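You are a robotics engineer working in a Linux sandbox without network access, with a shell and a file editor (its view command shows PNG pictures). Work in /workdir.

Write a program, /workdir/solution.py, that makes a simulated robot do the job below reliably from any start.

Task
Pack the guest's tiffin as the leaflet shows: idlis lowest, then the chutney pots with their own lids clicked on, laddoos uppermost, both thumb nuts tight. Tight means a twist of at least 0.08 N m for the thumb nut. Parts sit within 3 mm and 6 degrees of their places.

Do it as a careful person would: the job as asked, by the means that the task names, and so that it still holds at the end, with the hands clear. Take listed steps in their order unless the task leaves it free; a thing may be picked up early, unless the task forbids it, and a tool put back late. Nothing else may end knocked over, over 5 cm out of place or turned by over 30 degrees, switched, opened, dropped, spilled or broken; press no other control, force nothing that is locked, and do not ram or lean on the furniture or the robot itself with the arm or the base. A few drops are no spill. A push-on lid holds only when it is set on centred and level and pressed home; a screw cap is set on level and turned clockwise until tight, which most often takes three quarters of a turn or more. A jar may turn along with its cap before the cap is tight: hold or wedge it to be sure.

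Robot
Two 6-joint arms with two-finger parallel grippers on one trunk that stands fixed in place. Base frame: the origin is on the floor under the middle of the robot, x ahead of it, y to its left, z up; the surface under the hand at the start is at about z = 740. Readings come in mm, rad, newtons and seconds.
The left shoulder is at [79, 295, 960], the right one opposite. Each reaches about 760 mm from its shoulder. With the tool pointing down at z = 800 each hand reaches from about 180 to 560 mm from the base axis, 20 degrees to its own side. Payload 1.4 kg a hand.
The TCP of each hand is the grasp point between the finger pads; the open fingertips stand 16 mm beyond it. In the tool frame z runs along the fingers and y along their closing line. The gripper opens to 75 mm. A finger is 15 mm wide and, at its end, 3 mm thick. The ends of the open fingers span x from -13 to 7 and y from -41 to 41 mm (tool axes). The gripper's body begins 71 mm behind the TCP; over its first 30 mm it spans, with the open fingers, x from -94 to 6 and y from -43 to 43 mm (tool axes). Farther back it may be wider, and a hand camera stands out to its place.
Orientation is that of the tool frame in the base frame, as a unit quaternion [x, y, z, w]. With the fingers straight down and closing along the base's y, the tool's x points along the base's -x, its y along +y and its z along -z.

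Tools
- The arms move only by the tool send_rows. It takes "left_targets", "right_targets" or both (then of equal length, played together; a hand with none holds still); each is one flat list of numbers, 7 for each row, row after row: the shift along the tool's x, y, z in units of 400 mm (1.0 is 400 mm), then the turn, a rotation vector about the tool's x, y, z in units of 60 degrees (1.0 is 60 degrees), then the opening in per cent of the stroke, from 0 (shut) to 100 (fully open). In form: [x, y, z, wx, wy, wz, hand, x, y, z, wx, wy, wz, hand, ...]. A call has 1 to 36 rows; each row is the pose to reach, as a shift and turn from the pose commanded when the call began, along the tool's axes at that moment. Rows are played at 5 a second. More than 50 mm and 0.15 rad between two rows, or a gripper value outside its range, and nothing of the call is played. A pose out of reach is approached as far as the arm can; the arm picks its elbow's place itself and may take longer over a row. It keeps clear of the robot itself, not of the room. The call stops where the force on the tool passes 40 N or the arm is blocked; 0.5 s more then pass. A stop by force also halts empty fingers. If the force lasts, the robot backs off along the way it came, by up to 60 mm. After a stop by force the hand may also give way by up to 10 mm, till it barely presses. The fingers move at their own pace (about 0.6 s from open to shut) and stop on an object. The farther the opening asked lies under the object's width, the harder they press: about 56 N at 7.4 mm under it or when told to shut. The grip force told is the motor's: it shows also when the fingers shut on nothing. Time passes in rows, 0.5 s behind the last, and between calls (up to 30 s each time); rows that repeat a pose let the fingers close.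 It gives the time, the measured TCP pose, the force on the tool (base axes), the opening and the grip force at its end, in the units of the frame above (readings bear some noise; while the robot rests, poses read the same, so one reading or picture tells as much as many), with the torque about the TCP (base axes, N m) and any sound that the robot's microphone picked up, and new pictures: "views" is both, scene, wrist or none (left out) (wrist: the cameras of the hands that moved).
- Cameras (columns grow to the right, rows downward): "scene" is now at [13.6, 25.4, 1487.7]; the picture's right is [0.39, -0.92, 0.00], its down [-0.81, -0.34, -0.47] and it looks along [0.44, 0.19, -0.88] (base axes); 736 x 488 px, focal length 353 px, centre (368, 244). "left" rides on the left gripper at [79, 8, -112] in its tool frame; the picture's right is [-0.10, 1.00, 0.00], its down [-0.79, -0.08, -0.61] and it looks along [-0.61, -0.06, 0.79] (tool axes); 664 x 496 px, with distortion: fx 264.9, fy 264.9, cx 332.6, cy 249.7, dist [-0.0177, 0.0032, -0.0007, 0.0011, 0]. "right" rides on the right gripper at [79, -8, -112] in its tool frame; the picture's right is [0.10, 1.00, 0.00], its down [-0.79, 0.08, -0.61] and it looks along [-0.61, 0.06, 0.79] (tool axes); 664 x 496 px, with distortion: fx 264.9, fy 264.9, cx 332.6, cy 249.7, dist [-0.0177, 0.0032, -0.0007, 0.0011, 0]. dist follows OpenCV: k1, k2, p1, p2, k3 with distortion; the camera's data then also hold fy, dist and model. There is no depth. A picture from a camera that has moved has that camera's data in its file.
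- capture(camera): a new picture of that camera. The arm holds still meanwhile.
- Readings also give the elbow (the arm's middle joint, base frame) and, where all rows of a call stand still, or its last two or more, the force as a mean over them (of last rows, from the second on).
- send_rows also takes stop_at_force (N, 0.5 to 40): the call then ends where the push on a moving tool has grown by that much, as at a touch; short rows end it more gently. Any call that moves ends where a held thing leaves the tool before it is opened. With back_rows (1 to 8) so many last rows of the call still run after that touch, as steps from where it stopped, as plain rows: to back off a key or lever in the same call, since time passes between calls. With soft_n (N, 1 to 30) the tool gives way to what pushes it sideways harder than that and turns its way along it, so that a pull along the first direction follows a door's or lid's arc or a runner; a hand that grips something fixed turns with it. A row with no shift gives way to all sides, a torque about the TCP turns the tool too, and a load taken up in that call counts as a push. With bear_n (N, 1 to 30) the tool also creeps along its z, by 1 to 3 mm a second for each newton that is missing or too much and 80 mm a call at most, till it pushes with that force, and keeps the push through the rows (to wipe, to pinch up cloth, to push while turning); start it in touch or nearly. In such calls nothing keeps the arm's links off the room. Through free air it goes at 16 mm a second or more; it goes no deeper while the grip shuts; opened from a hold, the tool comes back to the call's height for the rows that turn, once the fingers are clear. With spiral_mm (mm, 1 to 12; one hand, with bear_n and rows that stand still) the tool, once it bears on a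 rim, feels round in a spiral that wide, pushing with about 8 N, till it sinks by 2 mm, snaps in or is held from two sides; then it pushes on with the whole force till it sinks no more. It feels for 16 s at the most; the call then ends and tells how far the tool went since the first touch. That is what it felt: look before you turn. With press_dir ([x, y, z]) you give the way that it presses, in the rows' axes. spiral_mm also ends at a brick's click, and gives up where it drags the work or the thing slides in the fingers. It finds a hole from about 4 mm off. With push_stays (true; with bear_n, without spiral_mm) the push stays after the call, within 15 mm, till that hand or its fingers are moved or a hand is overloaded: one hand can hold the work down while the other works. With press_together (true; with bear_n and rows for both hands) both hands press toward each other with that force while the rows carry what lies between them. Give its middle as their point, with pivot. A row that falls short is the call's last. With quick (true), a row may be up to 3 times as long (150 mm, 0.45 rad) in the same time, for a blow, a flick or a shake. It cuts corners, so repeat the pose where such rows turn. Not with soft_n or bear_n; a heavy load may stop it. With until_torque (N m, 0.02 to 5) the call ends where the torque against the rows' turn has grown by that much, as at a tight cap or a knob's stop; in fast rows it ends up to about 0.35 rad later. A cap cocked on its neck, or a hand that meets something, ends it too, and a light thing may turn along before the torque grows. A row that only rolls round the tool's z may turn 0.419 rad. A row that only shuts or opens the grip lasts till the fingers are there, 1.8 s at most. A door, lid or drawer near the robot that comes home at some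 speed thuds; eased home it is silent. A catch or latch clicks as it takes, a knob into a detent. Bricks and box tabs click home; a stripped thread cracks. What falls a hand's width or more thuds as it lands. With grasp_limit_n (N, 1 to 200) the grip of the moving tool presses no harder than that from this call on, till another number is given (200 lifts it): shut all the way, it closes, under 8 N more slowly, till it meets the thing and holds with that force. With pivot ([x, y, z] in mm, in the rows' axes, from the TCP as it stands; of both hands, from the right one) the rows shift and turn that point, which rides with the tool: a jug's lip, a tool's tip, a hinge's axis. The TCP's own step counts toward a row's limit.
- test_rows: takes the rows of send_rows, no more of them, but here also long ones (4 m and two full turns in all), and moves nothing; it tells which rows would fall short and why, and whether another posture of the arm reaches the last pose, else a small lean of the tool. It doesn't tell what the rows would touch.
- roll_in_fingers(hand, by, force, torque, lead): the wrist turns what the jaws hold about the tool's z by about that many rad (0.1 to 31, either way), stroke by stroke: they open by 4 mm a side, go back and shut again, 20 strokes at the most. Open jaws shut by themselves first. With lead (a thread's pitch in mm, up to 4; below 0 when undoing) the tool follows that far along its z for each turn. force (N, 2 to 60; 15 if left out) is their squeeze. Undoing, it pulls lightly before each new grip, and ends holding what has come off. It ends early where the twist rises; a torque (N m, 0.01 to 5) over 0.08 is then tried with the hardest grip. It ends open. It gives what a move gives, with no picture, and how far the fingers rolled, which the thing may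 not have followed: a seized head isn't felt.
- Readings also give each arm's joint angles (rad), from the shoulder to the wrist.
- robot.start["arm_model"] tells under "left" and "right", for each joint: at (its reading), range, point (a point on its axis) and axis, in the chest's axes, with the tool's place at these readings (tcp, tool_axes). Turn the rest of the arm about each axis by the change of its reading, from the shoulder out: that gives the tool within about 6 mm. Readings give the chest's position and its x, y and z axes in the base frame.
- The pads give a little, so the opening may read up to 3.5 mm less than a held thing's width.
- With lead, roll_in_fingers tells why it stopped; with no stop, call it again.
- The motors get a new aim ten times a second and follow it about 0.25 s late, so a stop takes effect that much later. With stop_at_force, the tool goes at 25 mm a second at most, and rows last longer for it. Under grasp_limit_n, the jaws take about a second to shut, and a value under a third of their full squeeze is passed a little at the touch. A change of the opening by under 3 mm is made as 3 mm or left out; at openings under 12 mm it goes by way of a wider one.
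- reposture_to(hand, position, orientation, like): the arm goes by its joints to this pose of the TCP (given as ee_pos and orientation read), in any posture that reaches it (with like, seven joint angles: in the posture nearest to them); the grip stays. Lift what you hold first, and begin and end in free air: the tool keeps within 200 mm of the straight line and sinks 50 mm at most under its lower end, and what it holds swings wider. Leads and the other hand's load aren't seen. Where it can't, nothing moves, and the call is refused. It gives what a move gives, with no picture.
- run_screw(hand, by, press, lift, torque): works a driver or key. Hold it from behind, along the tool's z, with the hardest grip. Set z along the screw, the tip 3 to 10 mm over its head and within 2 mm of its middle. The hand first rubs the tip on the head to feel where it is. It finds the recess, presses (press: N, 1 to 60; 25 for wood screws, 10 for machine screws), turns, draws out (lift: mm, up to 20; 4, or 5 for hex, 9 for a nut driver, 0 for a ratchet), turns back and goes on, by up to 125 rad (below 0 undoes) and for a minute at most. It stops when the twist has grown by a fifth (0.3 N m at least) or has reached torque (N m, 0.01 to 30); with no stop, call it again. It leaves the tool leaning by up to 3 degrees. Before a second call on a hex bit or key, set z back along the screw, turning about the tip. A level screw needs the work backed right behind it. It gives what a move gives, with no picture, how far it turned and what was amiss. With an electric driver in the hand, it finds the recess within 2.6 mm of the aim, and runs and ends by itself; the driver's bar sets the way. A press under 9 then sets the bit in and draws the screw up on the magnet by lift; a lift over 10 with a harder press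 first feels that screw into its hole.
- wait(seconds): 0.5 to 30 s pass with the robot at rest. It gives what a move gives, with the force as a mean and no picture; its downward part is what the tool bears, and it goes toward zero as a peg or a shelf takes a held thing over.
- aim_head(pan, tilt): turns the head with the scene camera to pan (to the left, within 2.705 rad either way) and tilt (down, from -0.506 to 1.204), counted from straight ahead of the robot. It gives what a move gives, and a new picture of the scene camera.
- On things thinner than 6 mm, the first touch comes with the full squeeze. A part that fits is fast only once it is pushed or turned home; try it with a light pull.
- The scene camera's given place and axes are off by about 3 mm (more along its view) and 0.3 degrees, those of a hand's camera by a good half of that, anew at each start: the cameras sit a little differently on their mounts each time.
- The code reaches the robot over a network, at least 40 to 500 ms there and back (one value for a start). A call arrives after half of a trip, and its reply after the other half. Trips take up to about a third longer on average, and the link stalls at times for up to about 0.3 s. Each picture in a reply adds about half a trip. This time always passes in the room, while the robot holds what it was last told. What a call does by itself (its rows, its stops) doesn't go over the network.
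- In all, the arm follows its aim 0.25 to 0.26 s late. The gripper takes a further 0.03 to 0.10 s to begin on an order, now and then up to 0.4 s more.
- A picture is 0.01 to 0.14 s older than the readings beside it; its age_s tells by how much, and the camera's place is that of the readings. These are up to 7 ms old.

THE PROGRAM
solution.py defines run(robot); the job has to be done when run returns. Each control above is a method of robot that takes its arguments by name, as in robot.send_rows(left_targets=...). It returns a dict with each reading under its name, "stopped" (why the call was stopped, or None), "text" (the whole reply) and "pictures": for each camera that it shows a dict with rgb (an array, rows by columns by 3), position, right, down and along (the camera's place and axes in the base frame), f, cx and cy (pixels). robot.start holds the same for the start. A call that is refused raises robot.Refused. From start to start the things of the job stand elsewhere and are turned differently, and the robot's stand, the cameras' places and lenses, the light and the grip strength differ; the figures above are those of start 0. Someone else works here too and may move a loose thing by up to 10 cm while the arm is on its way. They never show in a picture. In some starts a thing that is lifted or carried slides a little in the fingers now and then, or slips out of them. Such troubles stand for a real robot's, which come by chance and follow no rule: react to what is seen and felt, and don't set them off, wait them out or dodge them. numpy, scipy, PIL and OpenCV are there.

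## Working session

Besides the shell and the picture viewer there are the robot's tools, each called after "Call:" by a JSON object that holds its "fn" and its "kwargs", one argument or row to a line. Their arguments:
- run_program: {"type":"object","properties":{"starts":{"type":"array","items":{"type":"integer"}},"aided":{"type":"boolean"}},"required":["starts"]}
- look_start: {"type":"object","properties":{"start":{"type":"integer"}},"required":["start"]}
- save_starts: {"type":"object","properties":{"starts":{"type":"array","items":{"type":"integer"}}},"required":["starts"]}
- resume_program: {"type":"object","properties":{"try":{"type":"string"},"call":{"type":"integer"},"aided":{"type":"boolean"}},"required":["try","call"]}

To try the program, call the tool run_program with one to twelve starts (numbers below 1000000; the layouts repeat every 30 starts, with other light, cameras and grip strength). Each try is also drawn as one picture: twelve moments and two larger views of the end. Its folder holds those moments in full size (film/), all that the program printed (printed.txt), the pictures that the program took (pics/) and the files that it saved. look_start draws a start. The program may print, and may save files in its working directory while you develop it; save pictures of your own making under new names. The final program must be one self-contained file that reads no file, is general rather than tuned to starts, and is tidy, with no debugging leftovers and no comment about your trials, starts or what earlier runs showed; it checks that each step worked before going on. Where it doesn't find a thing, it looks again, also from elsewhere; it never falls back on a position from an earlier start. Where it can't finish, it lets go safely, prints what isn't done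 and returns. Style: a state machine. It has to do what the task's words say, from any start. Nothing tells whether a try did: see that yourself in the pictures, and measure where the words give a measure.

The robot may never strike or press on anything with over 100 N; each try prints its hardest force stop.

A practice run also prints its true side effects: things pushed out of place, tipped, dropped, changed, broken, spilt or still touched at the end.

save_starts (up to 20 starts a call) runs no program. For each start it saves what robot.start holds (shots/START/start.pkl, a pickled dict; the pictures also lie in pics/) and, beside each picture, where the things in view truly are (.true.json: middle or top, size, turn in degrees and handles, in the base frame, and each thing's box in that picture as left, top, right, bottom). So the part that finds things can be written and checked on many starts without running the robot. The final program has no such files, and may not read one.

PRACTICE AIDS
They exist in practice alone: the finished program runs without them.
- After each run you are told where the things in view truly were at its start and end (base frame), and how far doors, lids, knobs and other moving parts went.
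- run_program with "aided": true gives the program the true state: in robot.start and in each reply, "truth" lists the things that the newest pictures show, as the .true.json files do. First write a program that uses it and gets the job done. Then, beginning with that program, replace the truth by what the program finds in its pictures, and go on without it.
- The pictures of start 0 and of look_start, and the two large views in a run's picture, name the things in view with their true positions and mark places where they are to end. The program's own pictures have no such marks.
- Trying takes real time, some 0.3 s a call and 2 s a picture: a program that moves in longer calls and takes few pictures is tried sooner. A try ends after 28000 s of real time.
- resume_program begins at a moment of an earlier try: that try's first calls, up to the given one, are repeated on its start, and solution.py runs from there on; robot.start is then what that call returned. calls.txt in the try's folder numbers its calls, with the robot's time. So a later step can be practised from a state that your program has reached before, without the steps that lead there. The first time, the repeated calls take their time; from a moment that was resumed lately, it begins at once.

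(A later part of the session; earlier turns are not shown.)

```bash
cd /workdir && cat src/05_belief.py src/06_world.py
```

```text
# ------------------------------------------------------------------ estimation

class Belief:
    """A Kalman filter's joint covariance.  The estimates themselves live in their owners."""

    def __init__(self):
        self.P = np.zeros((0, 0))
        self.owners = []

    def enrol(self, owner, sigmas):
        start = len(self.P)
        owner.slot = slice(start, start + len(sigmas))
        self.P = np.pad(self.P, (0, len(sigmas)))
        self.owners.append(owner)
        self.loosen(owner, sigmas)

    def loosen(self, owner, sigmas):
        self.P[owner.slot, owner.slot] += np.diag(np.square(sigmas))

    def fade(self, owner, kept, sigmas):
        """Keeps only a share of what is known about an error that wanders."""
        self.P[owner.slot] *= kept
        self.P[:, owner.slot] *= kept
        self.loosen(owner, np.sqrt(1 - kept ** 2) * np.asarray(sigmas))

    def redefine(self, owner, slopes):
        """Makes an owner's error the given linear function of all errors."""
        self.P[owner.slot] = slopes @ self.P
        self.P[:, owner.slot] = self.P @ slopes.T

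    def surprises(self, measures):
        """For each measure (slopes, misfit), how badly it agrees with the belief and all the others."""
        H, misfit = np.vstack([m[0] for m in measures]), np.concatenate([m[1] for m in measures])
        weight = np.linalg.inv(H @ self.P @ H.T + np.eye(len(H)))
        pull, ends = weight @ misfit, np.cumsum([0] + [len(m[1]) for m in measures])
        return [pull[a:b] @ np.linalg.solve(weight[a:b, a:b], pull[a:b]) for a, b in zip(ends, ends[1:])]

    def update(self, measure):
        """Takes in a measurement of unit noise; measure() gives its slopes and misfit as things stand."""
        taken = np.zeros(len(self.P))
        for _ in range(3):
            H, misfit = measure()
            gain = np.linalg.solve(H @ self.P @ H.T + np.eye(len(H)), H @ self.P).T
            step = gain @ (misfit + H @ taken) - taken
            for owner in self.owners:
                owner.correct(step[owner.slot])
            taken += step
            if np.abs(step).max() < 0.5:
                break
        self.P -= gain @ H @ self.P
        self.P = (self.P + self.P.T) / 2


def spread(tilt, yaw, side, height):
    """Standard deviations of a twist, from degrees and mm."""
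    return np.array([tilt * DEG, tilt * DEG, yaw * DEG, side, side, height])


class Body:
    """A rigid body whose pose on its parent (or in the room) is uncertain."""

    def __init__(self, belief, parent, local, sigmas):
        self.belief, self.parent, self.local = belief, parent, local
        belief.enrol(self, sigmas)

    def correct(self, step):
        self.local = nudged(self.local, step)

    def pose(self):
        return self.local if self.parent is None else self.parent.pose() @ self.local

    def slopes(self):
        """How this body's twist in the room depends on all errors."""
        if self.parent is None:
            J, axes = np.zeros((6, len(self.belief.P))), np.eye(6)
        else:
            above = self.parent.pose()
            J, axes = lever(above[:3, :3] @ self.local[:3, 3]) @ self.parent.slopes(), in_axes(above)
        J[:, self.slot] += axes
        return J

    def seen_from(self, other):
        """This body's pose in the axes of another, and the slopes of that."""
        mine = self.pose()
        if other is None:
            return mine, self.slopes()
        theirs = other.pose()
        J = self.slopes() - lever(mine[:3, 3] - theirs[:3, 3]) @ other.slopes()
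        return inverse(theirs) @ mine, in_axes(theirs).T @ J

    def doubt(self, other=None):
        """Standard deviations of this body's twist in the axes of another."""
        J = self.seen_from(other)[1]
        return np.sqrt(np.sum(J @ self.belief.P * J, axis=1))

    def pass_to(self, parent, sigmas):
        """Rides on another parent from now on; the change may have shifted it."""
        self.local, J = self.seen_from(parent)
        self.parent = parent
        self.belief.redefine(self, J)
        self.belief.loosen(self, sigmas)

    def reset(self, parent, local, sigmas):
        self.parent, self.local = parent, local
        self.belief.fade(self, 0.0, sigmas)

    def loosen(self, sigmas, pivot):
        """Allows for a turn about a point (parent's axes), and for a shift."""
        root = lever(self.local[:3, 3] - pivot) * sigmas
        self.belief.P[self.slot, self.slot] += root @ root.T


class Linkage:
    """Tells where an arm's tool truly is: its joints are off their zeros, sag and have play.

    The errors are six joint offsets, the sag of three joints, the swivel's play, and the base's lean and shift.
    """

    PLAY = 0.12 * DEG
    WRIST_LEVER = 250.0     # the readings make up for most of the way that the wrist strays
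    USUAL = np.r_[np.array([0, 0, 0, 0, 0, 0, 0.38, 0.95, 0, 0.1, 0, -0.7]) * DEG, 0, 0, 1]
    SIGMAS = np.r_[np.array([0.35, 0.4, 0.4, 2.8, 2.1, 2.4, 0.12, 0.3, 0.4, 0.03, 0.2, 0.4]) * DEG, 3.5, 4.0, 2.0]

    def __init__(self, belief, chain):
        self.belief, self.chain = belief, chain
        self.errors = self.USUAL
        self.q, self.reading, self.flank, self.memo = chain.at, chain.tool, 0.0, None
        belief.enrol(self, self.SIGMAS)

    def correct(self, step):
        self.errors, self.memo = self.errors + step, None

    def read(self, q, reading):
        swing = self.chain.angles(reading)[0] - self.chain.angles(self.reading)[0]
        self.flank = np.clip(self.flank - swing / self.PLAY, -1, 1)
        self.q, self.reading, self.memo = q, reading, None

    def bent(self, q, reading):
        """The true pose for a reading, and how its twist depends on the errors."""
        nominal, points, axes = self.chain.frames(q)
        loads = np.sum(np.cross(carry(nominal, GRIPPER_MIDDLE) - points, -UP) * axes, axis=1) / 300
        at_joints, at_base = np.zeros((2, 6, len(self.errors)))
        at_joints[:, :10] = np.c_[np.eye(6), np.diag(loads)[:, [1, 3, 4]], np.eye(6)[0] * self.flank]
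        at_base[[0, 1, 3, 4, 5], 10:] = np.eye(5)
        at_joints[0, 4], at_base[3, 3] = 0.28, self.WRIST_LEVER
        true, points, axes = self.chain.frames(q + at_joints @ self.errors)
        true, base = true @ inverse(nominal) @ reading, pose(np.eye(3), self.chain.base)
        turning = np.c_[axes, np.cross(axes, true[:3, 3] - points)].T
        J = turning @ at_joints + lever(true[:3, 3] - self.chain.base) @ at_base
        return nudged(base, at_base @ self.errors) @ inverse(base) @ true, J

    def postures(self, poses):
        """For any array of true poses, the joint angles as they truly are and as they will read."""
        moved = np.array(poses)
        moved[..., :3, 3] -= self.errors[12:] + [self.WRIST_LEVER * self.errors[3], 0, 0]
        return np.array([self.chain.solve(poses), self.chain.solve(moved) - self.errors[:6]])

    def straying(self, poses):
        """How far the elbow is off its reading there; this grows as the arm stretches out."""
        true, read = self.postures(poses)[..., 2]
        return np.nan_to_num(true - read, nan=0.4)

    def reading_for(self, true):
        """What the arm must read for its tool to be truly at this pose."""
        reading = true
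        for _ in range(3):
            q = self.chain.solve(reading)
            if np.isnan(q).any():
                break
            reading = reading @ inverse(self.bent(q, reading)[0]) @ true
        return reading

    def pose(self):
        self.memo = self.memo or self.bent(self.q, self.reading)
        return self.memo[0]

    def slopes(self):
        self.pose()
        J = np.zeros((6, len(self.belief.P)))
        J[:, self.slot] = self.memo[1]
        return J


# ------------------------------------------------------------------ the table and what is on it

LYING = spread(0.1, 10, 15, 0.2)
WANDER = spread(0.09, 0.09, 0.35, 0.35)
SLIDING = spread(5, 5, 3, 3) * [1, 1, 1, 1, 0.3, 1]
TRUSTED, SURE, AT_ODDS = 0.55, 0.75, 30.0


class Thing(Body):
    def __init__(self, belief, kind):
        super().__init__(belief, None, np.eye(4), LYING)
        self.kind = kind
        self.exposed = 0.0      # share of its outline that the last picture should have shown
        self.doubted = False    # it was not seen where it should have been
        self.pinch = None       # where it is held, tool axes
        self.failed_grasps = []
        self.turns = 0.0        # of a nut on its thread

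    @property
    def held(self):
        return self.parent is not None and not isinstance(self.parent, Thing)

    @property
    def loose(self):
        return self.parent is None

    def jolt(self, share=1.0):
        """Allows for this thing's having been bumped, or having slid in the fingers."""
        if self.held:
            self.loosen(share * (SLIDING if self.kind.skin is None else SLIDING * [0.3, 0.5, 0, 1, 1, 1]), self.pinch)
        elif self.loose:
            self.belief.loosen(self, share * spread(0, 5, 8, 0))
        else:
            guided = self.parent.kind is not TIN
            self.belief.loosen(self, share * (spread(0, 0.3, 0.3, 0) if guided else spread(0, 0, 3, 0)))
            self.parent.jolt(share if guided else 0.5 * share)

    def put_on(self, base):
        """Takes it that this thing was let go on another, or on the table, and may have settled."""
        placed = self.pose()
        if base is None:
            floor = TRAY_Z if self.kind.food and placed[2, 3] > (TABLE_Z + TRAY_Z) / 2 else TABLE_Z
            return self.reset(None, pose(rot_z(yaw_of(placed)), [*placed[:2, 3], floor]), spread(0.1, 3, 3, 0.2))
        if base.kind is TIN:
            x, y, _ = carry(inverse(base.pose()), placed[:3, 3])
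            return self.reset(base, pose(np.eye(3), [x, y, TIN_FLOOR]), spread(0.2, 0, 2.0, 0.4))
        self.pass_to(base, spread(2, 1.5, 1.5, 1.5) if self.kind.skin is None else spread(0.5, 0, 2.0, 1.0))
        if self.kind.skin is not None:
            self.local = pose(np.eye(3), self.local[:3, 3])

    def align_with(self, place):
        """Of a part's two like ends, calls that one its first which points the way of `place`."""
        if self.local[:3, 0] @ place[:3, 0] < 0:
            self.local = self.local @ pose(rot_z(np.pi), np.zeros(3))

    def seat(self, place):
        """Takes it that the rods hold this thing right at its place."""
        self.reset(self.parent, place, spread(0.15, 0.4, 0.4, 0.4))

    def hides(self, eye, points):
        """Which of these points (base frame) this thing covers for an eye above them."""
        back = inverse(self.pose())
        points, rays = carry(back, points), carry(back, eye) - carry(back, points)
        rays /= norm(rays)[:, None]
        z, climb = points[:, 2], rays[:, 2]
        hidden = np.zeros(len(points), bool)
        for x, bore, radius, low, high, rounding in self.kind.drums:
            start, flat = points[:, :2] - [x, 0], rays[:, :2]
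            a, b = np.sum(flat * flat, axis=1) + 1e-9, np.sum(start * flat, axis=1)
            room = b * b - a * (np.sum(start * start, axis=1) - (radius + 0.7 - 0.15 * rounding) ** 2)
            near, far = ((-b + sign * np.sqrt(np.maximum(room, 0))) / a for sign in (-1, 1))
            entry = np.where((norm(start) < bore) & (z > low), far, np.maximum(near, 4))
            hidden |= (room > 0) & (far > 4) & (z + entry * climb < high - 0.2 * rounding) & (z + far * climb > low)
        return hidden


def opened(mask, size):
    """What remains of a region of the plan when all that is narrower than `size` is taken away."""
    return cv2.morphologyEx(mask.astype(np.uint8), cv2.MORPH_OPEN, square(size)) > 0


def distance_to(mask):
    """The distance from a region of the plan, negative within it."""
    outside, inside = (cv2.distanceTransform(m.astype(np.uint8), cv2.DIST_L2, 5) for m in (~mask, mask))
    return np.clip(CELL * (outside - inside), -200, 200)


def hull_of(xy):
    mask = np.zeros(PLAN.shape[:2], np.uint8)
    if len(xy):
        cv2.fillConvexPoly(mask, cv2.convexHull(np.round(cells(xy)).astype(np.int32)), 1)
    return mask > 0


class Room:
    """The fixed things on and around the table, as the head sees them.

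    Large pale things (walls, leaflets) count as tall and may lean away; others count as low.
    """

    def __init__(self):
        self.bare, self.green, self.pale = np.zeros((3, *PLAN.shape[:2]), bool)
        self.tall, self.low, self.tray = np.full((3, *PLAN.shape[:2]), 200, np.float32)
        self.front, self.eye = PLAN[0, 0, 0], None

    def take_in(self, picture, lens):
        colours, shown = plan_view(picture, lens, TABLE_Z + 5)
        self.bare |= shown & (likeness(colours, "table") > 0.5) & (colours.mean(axis=2) > 40)
        self.green |= shown & (likeness(colours, "tray") > 0.5)
        self.pale |= shown & (colours[..., 2] > 1.07 * colours[..., 0]) & (colours.mean(axis=2) > 60)
        self.eye = lens[:3, 3]

    def work_out(self, things):
        """Makes the maps of distances, leaving out what the known things hide."""
        for thing in things:
            for solid in [solid for solid in thing.kind.drums if solid[2] > ROD_RADIUS]:
                points = carry(thing.pose(), skin_of([solid], 8.0))
                shadow = self.eye + (points - self.eye) * (self.eye[2] - TABLE_Z) / (self.eye[2] - points[:, 2:])
                self.bare |= hull_of(np.vstack([points, shadow])[:, :2])
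        _, labels, stats, _ = cv2.connectedComponentsWithStats(opened(self.green, 8).astype(np.uint8))
        tray = hull_of(PLAN[(labels > 0) & (stats[labels, cv2.CC_STAT_AREA] * CELL ** 2 > 8000)])
        solid = ~opened(self.bare, 22) & (distance_to(tray) > 12)
        share = (~solid).mean(axis=1)
        first = np.argmax(share > 0.6 * share.max())
        solid[:first + 8] = opened(solid, 60)[first + 8]
        solid = opened(solid, 20)
        tall = opened(solid & ~opened(~self.pale, 70), 110)
        self.front = PLAN[first, 0, 0]
        self.tall, self.low, self.tray = distance_to(tall), distance_to(solid), distance_to(tray)

    def gaps(self, points):
        """How far points are from the robot's stand, from the fixed things and from the tray's rim."""
        x, y, z = points.T
        height, at = z - TABLE_Z, cells(points[:, :2])
        return np.minimum.reduce([np.maximum(x - 150, z - 925), x - 90,
                                  sample(self.tall, cells(np.c_[x - 0.6 * height, y])) + 8,
                                  np.maximum(sample(self.low, at) + 0.3 * height, height - 110),
                                  np.maximum(np.abs(sample(self.tray, at) + 4) - 4, height - 10)])

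    def free(self, points):
        """How far within the bare table these places lie, or within the tray if they are at its height."""
        at = cells(points[..., :2])
        table = np.minimum.reduce([points[..., 0] - self.front, sample(self.low, at), sample(self.tray, at)])
        return np.where(points[..., 2] > TABLE_Z + 2, -sample(self.tray, at) - 6, table)
< truncated lines 328-331 >
... little is known of a camera's axes to look for each thing by itself."""
    return norm(camera.doubt()[:3]) > 1.2 * DEG


class World:
    """All that is known of the things, and the means to learn more from a picture."""

    def __init__(self):
        self.belief = Belief()
        self.things = []
        self.missing = [Thing(self.belief, kind) for kind in KINDS for _ in range(kind.count)]
        self.room = Room()

    def of_kind(self, kind):
        return [thing for thing in self.things if thing.kind is kind]

    def tiffin(self):
        """The frame and the flat parts on it, lowest first."""
        parts = [thing for thing in self.things if thing.kind.skin is None and isinstance(thing.parent, Thing)]
        return self.of_kind(FRAME) + sorted(parts, key=lambda part: part.local[2, 3])

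    def lose(self, thing):
        self.things.remove(thing)
        self.missing.append(thing)
        thing.reset(None, thing.pose(), LYING)

    def join(self, pot, cap):
        """From now on a pot and its lid are one thing."""
        self.things.remove(cap)
        pot.kind, pot.local = CLOSED[pot.kind], shifted(pot.local, cap.local[:3, 3] * [1, 1, 0])
        pot.put_on(pot.parent)

    def measure(self, camera, body, sighting):
        placed, J = body.seen_from(camera)
        return sighting.root @ J, sighting.pull - sighting.root @ twist_between(sighting.placed, placed)

    def take_in(self, camera, pairs):
        """Updates the belief with pairs of a body and its sighting."""
        def measure():
            slopes, misfits = zip(*(self.measure(camera, *pair) for pair in pairs))
            return np.vstack(slopes), np.concatenate(misfits)
        if pairs:
            self.belief.update(measure)

    def in_plain_view(self, camera, kind, placed, things):
        """A test for points (camera axes) of a part at this pose: that none of these things covers them."""
        lens = camera.pose()
        way = placed[:3, 3] - lens[:3, 3]
        between = [other for other in things if norm(np.cross(other.pose()[:3, 3] - lens[:3, 3], way)) / norm(way)
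                   < other.kind.radius + kind.radius + other.kind.height + kind.height]

        def visible(points):
            points = carry(lens, points)
            return ~np.any([np.zeros(len(points), bool)] + [other.hides(lens[:3, 3], points) for other in between], axis=0)
        return visible

    def uncovered(self, camera, thing):
        others = [other for other in self.things if other is not thing or thing.kind.skin is None]
        return self.in_plain_view(camera, thing.kind, thing.pose(), others)

    def slack(self, camera, thing):
        """A thing's pose in a camera's axes, and generously how far it may be off."""
        placed, J = thing.seen_from(camera)
        root = in_axes(inverse(camera.pose())) * spread(0.3, 0.5, 1.0, 1.0)
        return placed, 2 * J @ self.belief.P @ J.T + root @ root.T

    def orient(self, picture, camera):
        """Finds how a camera that is not yet calibrated looks at the known things."""
        contours = []
        for thing in self.things:
            placed = thing.seen_from(camera)[0]
            if 60 < placed[2, 3] and norm(placed[:3, 3]) < 520:
                points, _, normals, seen = in_view(picture, thing.kind, placed, None)
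                some = slice(None, None, 1 + len(points) // 24)
                if seen > 0.5:
                    contours.append((thing.kind.colour, carry(placed, points[some]), normals[some]))
        if contours:
            J = in_axes(camera.pose()).T @ camera.slopes()
            return seek(picture, contours, np.zeros(3), 1.5 * J @ self.belief.P @ J.T, 700)
        return np.zeros(6)

    def tin_around(self, thing):
        for tin in self.of_kind(TIN) if thing.kind.skin is not None else []:
            x, y, z = carry(inverse(tin.pose()), thing.pose()[:3, 3])
            if np.hypot(x, y) < TIN_RADIUS and 0 < z < TIN_TOP:
                return tin

    def mirrored(self, camera, thing):
        """Whether a thing is seen against the inside of a tin's wall, whose reflections falsify its outline."""
        way = camera.pose()[:3, 3] - thing.pose()[:3, 3]
        return self.tin_around(thing) and (thing.held or way[2] < 0.8 * norm(way))

    def glancing(self, camera, thing):
        """Whether a thing is seen at too flat an angle for its distance to be sure of it."""
        way = camera.pose()[:3, 3] - carry(thing.pose(), thing.kind.face * UP)
        return not thing.held and unit(way)[2] < min(norm(way) / 700, 0.5)

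    def recognise(self, picture, thing, placed, slack, visible, least):
        looks = thing.kind.in_shade if self.tin_around(thing) else thing.kind
        sighting = fit(picture, HELD_TIN if thing.held and looks is TIN else looks, placed, slack, visible)
        if sighting and sighting.support > least and sighting.seen > 0.25 and sighting.ends > 0.42:
            if sighting.fill > 0.25 or sighting.support > 0.9 or not thing.loose:
                return sighting

    def follow(self, picture, camera):
        """Refines all things that a picture shows; gives the sightings that agree with each other."""
        lost_bearings = adrift(camera)
        turned_by = nudged(np.eye(4), self.orient(picture, camera)) if lost_bearings else np.eye(4)
        found = {}
        for thing in self.things:
            placed, slack = self.slack(camera, thing)
            if lost_bearings:
                placed, slack = turned_by @ placed, np.diag(spread(1.5, 1.5, 5, 5) ** 2)
            visible = None if lost_bearings else self.uncovered(camera, thing)
            edge_on = thing.kind.skin is None and self.glancing(camera, thing)
            unseen = placed[2, 3] < 40 or edge_on or self.mirrored(camera, thing)
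            thing.exposed = 0.0 if unseen else in_view(picture, thing.kind, placed, visible)[3]
            if thing.exposed > 0.2 and (sighting := self.recognise(picture, thing, placed, slack, visible, TRUSTED)):
                found[thing] = sighting
        while found:
            surprises = self.belief.surprises([self.measure(camera, *pair) for pair in found.items()])
            if max(surprises) < AT_ODDS:
                break
            del found[list(found)[np.argmax(surprises)]]
        if lost_bearings and len(found) < max(3, sum(thing.exposed > 0.7 for thing in self.things) / 2):
            return {}
        self.take_in(camera, list(found.items()))
        self.account_for_rest(picture, camera, found)
        return found

    def account_for_rest(self, picture, camera, found):
        """Adds what is found a little off its place, and doubts what should have shown and does not."""
        tiffin = self.tiffin()
        for thing in sorted(set(self.things) - set(found), key=lambda thing: -thing.exposed * thing.kind.radius):
            ends = [found[part].ends for part in tiffin if part in found]
            pinned = (thing in tiffin or thing.kind is NUT and thing.parent in tiffin) and max(ends, default=0) > 0.75
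            if thing.exposed < 0.35 or pinned or (self.tin_around(thing) and not ends):
                continue
            if self.glancing(camera, thing):
                thing.exposed = 0.0
            elif sighting := self.trace(picture, camera, thing):
                found[thing] = sighting
            elif thing.kind.skin is not None and hinted(picture, thing.kind, thing.seen_from(camera)[0]):
                thing.exposed = 0.0
        for group in [tiffin] + [[thing] for thing in self.things if thing not in tiffin]:
            seen = set(group) & set(found)
            if seen or any(thing.exposed > 0.7 for thing in group):
                group[0].doubted = not seen

    def trace(self, picture, camera, thing):
        """Looks for a thing a little way off its place."""
        calm = self.belief.P.copy()
        thing.jolt()
        sighting = self.recognise(picture, thing, *self.slack(camera, thing), self.uncovered(camera, thing), SURE)
        if sighting and sighting.seen > 0.35 and self.belief.surprises([self.measure(camera, thing, sighting)])[0] < AT_ODDS:
            self.take_in(camera, [(thing, sighting)])
            return sighting
        self.belief.P = calm

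    def discover(self, picture, camera, wanted, least=SURE):
        """Looks all over a picture for things that are missing or are not where they were."""
        lens, wanted, found = camera.pose(), list(wanted), {}
        root = in_axes(inverse(lens)) * spread(0.4, 8, 5, 3)

        def lying_at(placed):
            return [thing for thing in self.things if not thing.held and footprint(thing.kind, thing.pose(), placed[:2, 3], 5)]

        tiffin = self.tiffin()
        if len(tiffin) > 1 and tiffin[0] in wanted:
            wanted.remove(tiffin[0])
            found.update(self.relocate(picture, camera))
        others = [thing for thing in self.things if thing not in wanted]
        sightings = []
        for kind in dict.fromkeys(thing.kind for thing in wanted):
            for placed in candidates(picture, lens, kind, kind.floor):
                if not set(lying_at(placed)) & set(others) and lies_free(picture, kind, inverse(lens) @ placed) > 0.4:
                    sightings.append(fit(picture, kind, inverse(lens) @ placed, root @ root.T,
                                         self.in_plain_view(camera, kind, placed, others)))
        for sighting in sorted(filter(None, sightings), key=lambda s: -merit(picture, s)):
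            placed = lens @ sighting.placed
            placed = pose(rot_z(yaw_of(placed)), [*placed[:2, 3], floor_under(picture, sighting)])
            ways = {thing: 150.0 if thing in self.missing else norm(thing.pose()[:3, 3] - placed[:3, 3])
                    for thing in wanted if thing.kind is sighting.kind}
            thing = min(ways, key=ways.get, default=None)
            if not thing or ways[thing] > 230 or merit(picture, sighting) < least or not set(lying_at(placed)) <= set(wanted):
                continue
            for other in lying_at(placed):
                self.lose(other)
            if thing in self.missing:
                self.missing.remove(thing)
                self.things.append(thing)
            wanted.remove(thing)
            thing.reset(None, placed, LYING)
            thing.doubted, found[thing] = False, sighting
            self.take_in(camera, [(thing, sighting)])
        return found

    def relocate(self, picture, camera):
        """Looks all over a picture for the tiffin, which shows best by its uppermost tin or its lid."""
        frame, *_, top = [part for part in self.tiffin() if part.kind is not HANDLE]
        was, rest = frame.local, [thing.pose()[:2, 3] for thing in self.of_kind(top.kind) if thing.loose]
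        for placed in candidates(picture, camera.pose(), top.kind, top.pose()[2, 3]):
            if norm(placed[:2, 3] - was[:2, 3]) < 130 and all(norm(placed[:2, 3] - at) > 80 for at in rest):
                frame.local = pose(rot_z(wrap(yaw_of(placed) - yaw_of(was), np.pi)) @ was[:3, :3], [*placed[:2, 3], was[2, 3]])
                if sighting := self.trace(picture, camera, top):
                    frame.doubted = False
                    return {top: sighting}
                frame.local = was
        return {}

    def rummage(self, picture, camera, tin):
        """Looks for missing things on the floor of a tin."""
        found = {}
        for thing in [thing for thing in self.missing if thing.kind.skin is not None]:
            taken = [other.pose()[:3, 3] for other in self.things if other.parent is tin]
            for spot in [np.zeros(3), *arc(0, 0, 24, spacing=18)[:, :3]]:
                thing.reset(tin, pose(np.eye(3), spot + TIN_FLOOR * UP), spread(0.5, 0, 6, 1))
                sighting = self.recognise(picture, thing, *self.slack(camera, thing), self.uncovered(camera, thing), SURE)
                if sighting and sighting.seen > 0.5 and all(norm(carry(camera.pose(), sighting.placed[:3, 3]) - at) > 28 for at in taken):
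                    self.missing.remove(thing)
                    self.things.append(thing)
                    self.take_in(camera, [(thing, sighting)])
                    thing.doubted, found[thing] = False, sighting
                    break
        return found

    def unaccounted(self):
        return self.missing + [thing for thing in self.things if thing.doubted and thing.loose]


class Hand:
    """The estimate of where one gripper and its camera truly are."""

    def __init__(self, world, start, side):
        self.world, self.side = world, side
        self.chain = Chain(start, side)
        self.linkage = Linkage(world.belief, self.chain)
        self.tool = Body(world.belief, self.linkage, np.eye(4), WANDER)
        mount = inverse(self.chain.tool) @ Picture(start["pictures"][side], np.ones(3)).given
        self.camera = Body(world.belief, self.tool, mount, spread(0.2, 0.2, 1.6, 1.6))
        self.width, self.whites = STROKE, []

    @property
    def calibrated(self):
        return not adrift(self.camera)

    def read(self, reply):
        reading = pose(Rotation.from_quat(reply[self.side + "_orientation"]).as_matrix(), reply[self.side + "_ee_pos"])
        moved = twist_between(self.linkage.reading, reading)
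        way = norm(moved[3:]) + 200 * norm(moved[:3])
        self.width = reply[self.side + "_width"]
        if way > 0.6:
            self.linkage.read(np.array(reply[self.side + "_joint angles"])[Chain.MOVING], reading)
            kept = 0.93 * np.exp(-way / 200)
            self.tool.local = blend(np.eye(4), self.tool.local, kept)
            stretched = 1 + min(self.linkage.straying(self.linkage.pose()) / 0.13, 3) ** 2
            self.world.belief.fade(self.tool, kept, WANDER * np.repeat([1, stretched], 3))

    def picture(self, reply):
        """The hand camera's picture; its first pictures, from high above, tell the table's colour."""
        if len(self.whites) < 5:
            self.whites.append(Picture(reply["pictures"][self.side]).white)
        picture = Picture(reply["pictures"][self.side], np.median(self.whites, axis=0))
        picture.hide_hand(inverse(self.camera.local), self.width)
        return picture

    def find_fingers(self, picture):
        """Learns how the camera sits from the outline of the fully open fingers."""
        sighting = fit(picture, FINGERS, inverse(self.camera.local), np.diag(spread(0.2, 0.2, 2, 2) ** 2))
        if sighting and sighting.support > 0.7:
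            self.world.take_in(self.camera, [(self.tool, sighting)])


class Head:
    def __init__(self, world):
        self.world = world
        self.neck = Body(world.belief, None, np.eye(4), np.zeros(6))
        self.camera = Body(world.belief, self.neck, np.eye(4), spread(0.3, 0.3, 2.5, 4.0))

    def picture(self, reply):
        picture = Picture(reply["pictures"]["scene"])
        self.neck.reset(None, picture.given, spread(0.05, 0.05, 0.5, 0.5))
        return picture
```

```bash
cd /workdir && cat src/07_planning.py
```

```text
# ------------------------------------------------------------------ planning

LEEWAY = 0.05           # rad that joints keep from their limits
PITCHES = np.array([0, 8, 16, 24, 32, 39, 45, 51]) * DEG
STEEP_VIEW = 32 * DEG   # the pitch up to which the hand's camera sees into the tiffin
HOVER = 45.0            # way of the fingers from the first look to the grasp
ELBOW_ROOM = 30.0       # that the frame keeps from other things
SNUG = 4                # by which the fingers open around a thing inside a tin
ROD_ROOM = 2.0          # more than from other things, as the hand cannot slide off a rod's end
BRUSHING = -1.5         # the least gap at which a finger still gets by
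NUT_PLAY = 9            # by which the fingers open between two strokes
WRIST_OFFSET = 44.0     # of the roll axis from the fingertips
# The robot keeps the corners of the gripper's body and the camera ahead of its stand or above it.
CORNERS = np.array([[x, y, -62, 1] for x in (-94, 6) for y in (-43, 43)] + [[98, 0, -120, 1], [98, 0, -94, 1]], float)
KEEP_AHEAD, KEEP_ABOVE = 164.0, 945.0


@dataclass
class Grip:
    """How a kind of part is taken."""
    height: float       # of the pinch above the part's foot
    depth: float        # of the fingertips below the pinch
    width: float        # of the part between the fingers
    gap: float          # how much wider the fingers come
    force: float
    weight: float = 0.2
    inset: float = 7.0  # of the pinch from the fingers' straight edge
    give: float = 0.0   # how far it may be set down out of level and still settle
    early: float = 0.0  # how far above its place in a tin it is let go
    short: float = 0.0  # and how much nearer the tin's middle, as it rolls outward


GRIPS = {FRAME: Grip(ROD_TOP - 28, 12, 6, 24, 200, weight=3.3), TIN: Grip(TIN_TOP - 12, 12, 3, 20, 200, weight=0.8),
         LID: Grip(KNOB_TOP - 8, 7, 2 * KNOB_RADIUS, 18, 50), HANDLE: Grip(GRIP_Z, 9, 2 * GRIP_RADIUS, 18, 50),
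         IDLI: Grip(10.5, 4.5, 40, 12, 1.5, inset=4.5, give=17 * DEG, early=6, short=1.5),
         LADDOO: Grip(16, 4.5, 32, 12, 1.5, inset=5.5, give=9 * DEG, early=3, short=0.5),
         NUT: Grip(8, 5, 23, 14, 18), **{pot: Grip(21, 6, 36, 14, 14) for pot in POTS},
         **{cap: Grip(6.5, 4.5, 40, 14, 14) for cap in CAPS},
         **{pot: Grip(CAP_SEAT + 6.5, 4.5, 40, 14, 14) for pot in CLOSED.values()}}
# Rings on which a fingertip can bear on a part to draw it along, the surest first.
DRAG_RINGS = {LID: [arc(0, LID_TOP, radius, spacing=8)[:, :3] for radius in (27, 40)],
              HANDLE: [np.array([[x, 0, STRIP_TOP] for x in (-52, 52)])],
              **{cap: [arc(0, cap.height, 1)[:, :3]] for cap in CAPS}}


def pinch_point(grip, pitch):
    """The point between the fingers at which they hold a part."""
    inset = grip.inset * (1 - 0.35 * pitch)
    return np.array([FINGER_X - inset, 0, FINGER_END - (grip.depth - inset * np.sin(pitch)) / np.cos(pitch)])


def grasps(kind):
    """Tool poses in a part's axes, by family; those of a family differ only by the part's symmetry."""
    grip = GRIPS[kind]
    if kind is TIN:
        holds = [((TIN_RADIUS - 2) * heading(a), a + side * 90 * DEG)
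                 for a in np.arange(60, 121, 10) * DEG for side in (1, -1)]
    elif kind is FRAME:
        holds = [(ROD_X * heading(0), side * a) for a in np.arange(70, 111, 20) * DEG for side in (1, -1)]
    else:
        holds = [(np.zeros(3), yaw) for yaw in (np.arange(0, 180, 15) * DEG if kind is LID else [0.0])]
    families = []
    for (point, yaw), pitch, roll in itertools.product(holds, PITCHES, (0, 20, -20, 35, -35) if kind is HANDLE else [0]):
        R = rot([roll * DEG, 0, 0]) @ tool_axes(yaw, pitch)
        families.append(symmetries(kind) @ pose(R, point + grip.height * UP - R @ pinch_point(grip, pitch_of(R))))
    return np.array(families)


def symmetries(kind):
    step = 180 if kind.skin is None else 5 if kind.food else 10
    return np.array([pose(rot_z(a), np.zeros(3)) for a in np.arange(0, 360, step) * DEG])


def pinch_of(kind, grasp):
    """The point of a part (its own axes) at which a grasp pinches it."""
    return carry(grasp, pinch_point(GRIPS[kind], pitch_of(grasp)))


def pitch_of(tool):
    return np.arccos(np.clip(-tool[..., 2, 2], -1, 1))


class Clutter:
    """All that a hand has to stay clear of."""

    FAR = 25.0

    def __init__(self, world, without=()):
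        self.room = world.room
        drums = []
        for thing in world.things:
            if thing not in without and not thing.held:
                nudge = 1.5 if thing.kind.food and not thing.loose else 0.0     # which does packed food no harm
                for x, bore, radius, low, high, rounding in thing.kind.drums:
                    foot = carry(thing.pose(), [x, 0, 0])
                    drums.append([*foot[:2], bore, radius - nudge, foot[2] + low, foot[2] + high, rounding])
        self.drums = np.array(drums).reshape(-1, 7)
        self.rods = np.array([[x, y, z] for x, y, _, radius, low, high, _ in drums if radius == ROD_RADIUS
                              for z in np.arange(high - ROD_RADIUS, low, -4)])

    def gap(self, points, table=TABLE_Z):
        """The least distance from these points to anything."""
        least = min(self.FAR, points[:, 2].min() - table, self.room.gaps(points).min())
        points = points[points[:, 2] < self.drums[:, 5].max(initial=0) + self.FAR]
        if not len(points):
            return least
        low, high = points.min(axis=0) - self.FAR, points.max(axis=0) + self.FAR
        reach = self.drums[:, 3:4]
        near = np.all((self.drums[:, :2] + reach > low[:2]) & (self.drums[:, :2] - reach < high[:2]), axis=1)
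        for x, y, bore, radius, foot, top, rounding in self.drums[near & (self.drums[:, 5] > low[2])]:
            px, py, pz = points[points[:, 2] < top + least].T
            if len(px):
                r = np.hypot(px - x, py - y)
                side = np.maximum(r - radius, bore - r) + rounding
                up = np.maximum(pz - top, foot - pz) + rounding
                outside = np.hypot(np.maximum(side, 0), np.maximum(up, 0))
                least = min(least, (outside + np.minimum(np.maximum(side, up), 0)).min() - rounding)
        return least

    def gap_at(self, tool, shape, table=TABLE_Z, enough=-np.inf):
        """The same for an arm at a pose.  The rods are so thin that they could pass between its points."""
        gap = shape.distances(tool, self.rods).min() - ROD_RADIUS - ROD_ROOM if len(self.rods) else self.FAR
        return gap if gap < enough else min(gap, self.gap(carry(tool, shape.points), table))

    def gap_along(self, poses, shape, table=TABLE_Z, enough=-np.inf):
        least = self.FAR
        for T in poses:
            least = min(least, self.gap_at(T, shape, table, enough))
            if least < enough:
                break
        return least


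def straight(start, end, spacing):
    twist = twist_between(start, end)
    count = int(max(norm(twist[3:]), 100 * norm(twist[:3])) / spacing) + 1
    return np.array([nudged(start, twist * k / count) for k in range(count + 1)])


def strain(hand, poses):
    """The cost of working near the arm's limits at these poses; endless beyond them."""
    leeway = hand.chain.leeway(hand.linkage.postures(poses)).min(axis=(0, 1))
    x, _, z, _ = np.moveaxis(poses @ CORNERS.T, -2, 0)
    room = np.minimum(np.maximum(x - KEEP_AHEAD, z - KEEP_ABOVE), 4 * (z - TABLE_Z - 7)).min(axis=(0, -1))
    cost = 3 * np.clip(1 - leeway / 0.25, 0, 1) ** 2 + 15 * np.clip(1 - room / 32, 0, 1) ** 2
    return np.where((leeway > LEEWAY) & (room > 0), cost, np.inf)


def crowding(gap):
    """The cost of passing something at this distance."""
    return np.inf if gap < BRUSHING else 12 * np.exp(-gap / 2.5)


def cheapest(costs, extra):
    """The least of costs[i] + extra(i) with its index; extra is dear to work out and never negative."""
    best = (np.inf, None)
    for i in np.argsort(costs):
        if costs[i] >= best[0] - 0.2:
            break
        best = min(best, (costs[i] + extra(i), i), key=lambda pair: pair[0])
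    return best


def hover_over(tools, loose):
    """Where the fingers start their way in: along themselves, but straight down into the tiffin."""
    hovers = tools.copy()
    hovers[..., :3, 3] += 10 * UP - HOVER * (tools[..., :3, 2] if loose else -UP)
    return hovers


def best_pick(hand, clutter, thing, tools):
    """Of these tool poses, the best to come in to and to lift a thing from: cost and index."""
    grip, hovers = GRIPS[thing.kind], hover_over(tools, thing.loose)
    shape, tops = Shape(hand, grip.width + (grip.gap if thing.loose else SNUG)), hovers.copy()
    if not thing.loose:
        tops[:, 2, 3] = tools[:, 2, 3] + rise_over(clutter, thing.pose())
    costs = strain(hand, np.array([tools, tops]))
    for other, failed in thing.failed_grasps:
        if other is hand:
            costs += 6 * (np.abs(tools[:, :3] - failed[:3]) / [0.3, 0.3, 0.3, 15] < 1).all(axis=(1, 2))
    return cheapest(costs, lambda i: crowding(clutter.gap_along(straight(tools[i], hovers[i], 20), shape, TABLE_Z - 8, BRUSHING)))


def best_place(hand, clutter, kind, tools, rise, extra=0.0):
    """Of these tool poses, the best to come straight down to from `rise` above: cost and index."""
    tops = tools.copy()
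    tops[:, 2, 3] += rise
    shape = Shape(hand, GRIPS[kind].width + SNUG)
    return cheapest(strain(hand, np.array([tools, tops])) + extra,
                    lambda i: crowding(clutter.gap_at(tools[i], shape, TABLE_Z - 8, BRUSHING)))


def rise_over(clutter, place):
    """How far over its place a part must be to be clear of all around it."""
    near = norm(clutter.drums[:, :2] - place[:2, 3]) - clutter.drums[:, 3] < 100
    return max(clutter.drums[near, 5].max(initial=TABLE_Z) + 14 - place[2, 3], 30.0)


def leanings(kind):
    """Turns about the closing line by which a part may be set down out of level."""
    leans = np.arange(-16, 17, 4) * DEG
    return leans[np.abs(leans) <= GRIPS[kind].give]


def leaned(tools, lean, foot):
    """Tool poses turned along the closing line about a part's foot (tool axes), on which it will rock back."""
    R = rot([0, -lean, 0])
    return tools @ pose(R, foot - R @ foot)


def plan_place(hand, clutter, kind, place, in_hand):
    """Cost and the part's pose for letting it go at `place` as it sits in the hand."""
    packing = place[2, 3] > TRAY_Z + 0.5
    level = shifted(place, packing * GRIPS[kind].early * UP) @ symmetries(kind) @ inverse(in_hand)
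    tools = np.concatenate([leaned(level, lean, in_hand[:3, 3]) for lean in leanings(kind)])
    extra = np.repeat(np.abs(leanings(kind)) / (5 * DEG), len(level))
    extra += packing * np.maximum(pitch_of(tools) - STEEP_VIEW, 0) / (2 * DEG)
    cost, index = best_place(hand, clutter, kind, tools, rise_over(clutter, place), extra)
    return cost, None if index is None else tools[index] @ in_hand


class Transfer:
    """How one hand can best bring one of some like things to a place."""

    def __init__(self, hand, world, things, place):
        kind, before, after = things[0].kind, Clutter(world), Clutter(world, without=things)
        families = grasps(kind)
        self.hand, self.slants = hand, pitch_of(families[:, 0]) / (20 * DEG) + 18 * np.abs(families[:, 0, 2, 1])
        self.placing = functools.cache(lambda i: plan_place(hand, after, kind, place, inverse(families[i][0]))[0])
        picks = {}

        def both_ends_cost(i):
            picks[i] = min(((*best_pick(hand, before, thing, thing.pose() @ families[i]), thing) for thing in things),
                           key=lambda pick: pick[0])
            return picks[i][0] + self.placing(i) if np.isfinite(picks[i][0]) else np.inf

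        self.cost, best = cheapest(self.slants, both_ends_cost)
        self.thing = self.grasp = None      # the grasp is the tool's pose in the thing's axes
        if np.isfinite(self.cost):
            self.thing, self.grasp = picks[best][2], families[best][picks[best][1]]

    def ideal_cost(self):
        """The cost if the thing lay where this hand could take it as it likes."""
        return cheapest(self.slants, self.placing)[0]


def lifted(hand, T, height):
    """T raised to a height, and drawn toward the shoulder as far as the arm's reach demands."""
    inward = np.r_[hand.chain.base[:2] - T[:2, 3], 0]
    poses = np.array([shifted(T, max(height - T[2, 3], 0) * UP + share * inward) for share in np.arange(0, 0.6, 0.02)])
    reached = np.isfinite(strain(hand, poses[None]))
    return poses[np.argmax(reached)] if reached.any() else T


def swing(hand, start, end, spacing=12.0):
    """The tool's way between two poses when all joints turn evenly."""
    first, last = hand.chain.solve(np.array([start, end]))
    count = int(max(norm(end[:3, 3] - start[:3, 3]), 150 * np.abs(last - first).max()) / spacing) + 1
    return np.array([start] + [hand.chain.forward(first + (last - first) * k / count) for k in range(1, count)] + [end])


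def plan_route(hand, clutter, start, goal, shape):
    """Legs from start to goal, as low as they are clear; None if there is no way."""
    ends = min(clutter.gap_at(T, shape) for T in (start, goal))
    best, best_gap = None, 3.0
    for height in (0, 830, 870, 910, 935, 955, 985, 1020, 1060):
        stops = [start, lifted(hand, start, height), lifted(hand, goal, height), goal]
        if np.isnan(hand.chain.solve(np.array(stops))).any():
            continue
        legs = [straight(*stops[:2], 12.0), swing(hand, *stops[1:3]), straight(*stops[2:], 12.0)]
        upright = min(clutter.gap_along(leg[1:-1], shape) for leg in legs[::2])
        gap = min(clutter.gap_along(legs[1], shape, enough=best_gap), upright + max(8, 18 - ends))
        if gap > best_gap and upright > min(ends, 3.0) - 3.0:
            best, best_gap = legs, gap
        if best_gap >= 17:
            break
    return best


def plan_view_of(hand, clutter, point, tried):
    """A pose from which the hand's camera looks steeply down on a point, unlike those already tried."""
    poses, costs = [], []
    for yaw, pitch, way in itertools.product(np.arange(0, 360, 20) * DEG, PITCHES[:4], (170, 210, 250, 290, 330)):
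        R, slant = tool_axes(yaw, pitch), pitch + 12 * DEG
        eye = point + way * (np.cos(slant) * UP - np.sin(slant) * heading(yaw))
        poses.append(pose(R, eye - R @ hand.camera.local[:3, 3]))
        costs.append(pitch / (10 * DEG) + way / 80 + norm(twist_between(hand.pose(), poses[-1])[:3])
                     + sum(5.0 for view in tried if view[:3, 1] @ R[:, 1] > 0.6))
    cost, index = cheapest(costs + strain(hand, np.array([poses])), lambda i: crowding(clutter.gap_at(poses[i], hand.shape()) - 10))
    return poses[index] if np.isfinite(cost) else None


def astride(yaw, pitch):
    """The tool's pose for turning a nut whose foot is at the origin."""
    R, grip = tool_axes(yaw, pitch), GRIPS[NUT]
    return pose(R, grip.height * UP - R @ pinch_point(grip, pitch))


def plan_stroke(hand, clutter, seat):
    """The longest clockwise row of such poses by which a hand can turn a nut down to its seat."""
    shape, strokes = Shape(hand, GRIPS[NUT].width + NUT_PLAY), [[]]
    for pitch in PITCHES[:4]:
        tools = [astride(yaw, pitch) for yaw in np.arange(360, 0, -10) * DEG]
        placed = np.array([[shifted(tool, seat + height * UP) for tool in tools] for height in (0, 25)])
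        clear = [cost < 2.5 and clutter.gap_at(tool, shape) > 2.5 for tool, cost in zip(placed[0], strain(hand, placed))]
        strokes += [[tool for tool, _ in run] for free, run in itertools.groupby(zip(2 * tools, 2 * clear), lambda pair: pair[1]) if free]
    return max(strokes, key=len)


def table_spots(xs, ys, yaws, floors=(TABLE_Z,)):
    return np.array([pose(rot_z(yaw), at) for *at, yaw in itertools.product(xs, ys, floors, yaws)])


def spot_gaps(world, thing, spots):
    """For each spot, how far a thing set down there lies within the bare table, and from each other thing."""
    rim = thing.kind.bulk[thing.kind.bulk[:, 2] == 0]
    points = rim @ spots[:, :3, :3].transpose(0, 2, 1) + spots[:, None, :3, 3]
    gaps = {}
    for other in world.things:
        if other is not thing and not other.held:
            gaps[other] = np.min([norm(spots[:, :2, 3] + x * spots[:, :2, 0] - carry(other.pose(), [at, 0, 0])[:2]) - radius - reach
                                  for x, _, radius, *_ in thing.kind.drums for at, _, reach, *_ in other.kind.drums], axis=0)
    return world.room.free(points).min(axis=1), gaps


def remoteness(hands, spots):
    """The cost of working at these spots with all of these hands."""
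    way = np.max([norm(spots[:, :2, 3] - hand.chain.base[:2]) for hand in hands], axis=0)
    return np.maximum(way - 400, 0) / 12 + np.maximum(310 - spots[:, 0, 3], 0) / 8


def plan_drag(hand, world, thing):
    """Cost, tool pose (in the thing's axes) and new spot for drawing a flat thing toward the middle."""
    placed, clutter, best = thing.pose(), Clutter(world, [thing]), (np.inf, None, None)
    toward = np.r_[400, hand.chain.base[1] / 2] - placed[:2, 3]
    spots = np.array([shifted(placed, way * heading(np.arctan2(*toward[::-1]) + turn * DEG))
                      for way in (70, 40) for turn in (0, 25, -25, 50, -50)])
    free, gaps = spot_gaps(world, thing, spots)
    for spot in spots[np.min([free, *gaps.values()], axis=0) > 8][:1]:
        shift = spot[:3, 3] - placed[:3, 3]
        for rank, ring in enumerate(DRAG_RINGS.get(thing.kind, [])):
            touch = max(carry(placed, ring), key=lambda point: point @ shift)
            rolls = np.array([rot_z(roll * DEG) for roll in (0, 45, -45, 90, -90)])
            tools = np.array([pose(R, touch + 3 * np.sin(pitch) * UP - R @ SHUT_TIP) for yaw in np.arange(0, 360, 15) * DEG
                              for pitch in PITCHES[2:] for R in tool_axes(yaw, pitch) @ rolls])
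            ways = np.array([[shifted(tool, by) for tool in tools] for by in (0 * UP, 35 * UP, shift)])
            cost, index = cheapest(strain(hand, ways) + pitch_of(tools) / (20 * DEG), lambda i: crowding(min(
                clutter.gap_along(ways[:, i], Shape(hand, 0), TABLE_Z - 4), Clutter(world).gap_at(tools[i], Shape(hand, 0), 0) + 6)))
            if cost + 3 * rank < best[0]:
                best = cost + 3 * rank, inverse(placed) @ tools[index], spot
    return best


def plan_backdrop(hand, world, over):
    """A pose near `over` at which the hand's camera has the load against the bare table."""
    tools = np.array([shifted(over, way * heading(a * DEG)) for way in (110, 150) for a in range(0, 360, 20)])
    ends = tools @ hand.load.local @ np.array([[x, 0, 0, 1] for x in (-ROD_X, 0, ROD_X)]).T
    eyes = (tools @ hand.camera.local)[:, :, 3:]
    clutter = Clutter(world)

    def covered(i):
        rays = (ends[i] - eyes[i])[:3].T
        behind = [ends[i, :3].T + rays * share * (TABLE_Z + 15 - ends[i, 2, :, None]) / rays[:, 2:] for share in (0.3, 0.6, 1.0)]
        return 0.3 * (clutter.FAR - clutter.gap(np.vstack(behind), 0)) + crowding(clutter.gap_at(tools[i], hand.shape()) - 8)

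    cost, index = cheapest(strain(hand, tools[None]), covered)
    return tools[index] if np.isfinite(cost) else None


# Between the rods and the wall of the lowest tin there is but one way for the hand to each idli's place (frame's axes).
TIGHT_WAYS = np.array([[pose(tool_axes(yaw * DEG, -8 * DEG), IDLI_RING * heading(angle * DEG) + z * UP) for z in (30, 200)]
                       for angle, yaw in ((210, 45), (330, 135), (90, 270))])


def plan_stand(world, hands, frame):
    """Where the frame is to stand so that both hands reach all of it, and the things in the way there."""
    spots = np.concatenate([frame.pose() @ symmetries(FRAME),
                            table_spots(range(270, 460, 10), range(-120, 180, 10), np.arange(0, 360, 15) * DEG)])
    free, gaps = spot_gaps(world, frame, spots)
    cost = remoteness(hands, spots) + 1e3 * (free < 6)
    for x in (ROD_X + WRIST_OFFSET, -ROD_X - WRIST_OFFSET):
        cost += 3 * np.min([remoteness([hand], spots @ pose(np.eye(3), [x, 0, 0])) for hand in hands], axis=0)
    for way in TIGHT_WAYS:
        cost += np.min([np.full(len(spots), 30), *(strain(hand, spots @ way[:, None]) + 2 * (hand.side == "left") for hand in hands)], axis=0)
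    cost[2:] += 2
    for other, gap in gaps.items():
        fixed = other.kind.food or other.kind is TIN
        cost += np.where(gap < ELBOW_ROOM, 1e3 if fixed else 5.0, 3 * np.clip((65 - gap) / (65 - ELBOW_ROOM), 0, 1) ** 2)
    best = np.argmin(cost)
    return spots[best], [other for other, gap in gaps.items() if gap[best] < ELBOW_ROOM]


def plan_aside(world, hands, thing, stand):
    """Free spots, best first, where these hands can take a thing up again with the fingers straight down."""
    yaws = np.arange(0, 180, 45 if thing.kind.skin is None else 180) * DEG
    spots = table_spots(range(250, 560, 15), range(-420, 430, 15), yaws, {TABLE_Z, thing.kind.floor})
    free, gaps = spot_gaps(world, thing, spots)
    gap = np.min([*gaps.values(), norm(spots[:, :2, 3] - stand[:2, 3]) - FRAME.radius - thing.kind.radius - 25], axis=0)
    cost = remoteness(hands, spots) + 1e3 * (free < 10) + 1e3 * (gap < 20) + np.maximum(55 - gap, 0) / 6
    cost += 10 * (spots[:, 2, 3] != thing.kind.floor)
    return [spots[i] for i in np.argsort(cost)[:40:8] if cost[i] < 1e3]
```

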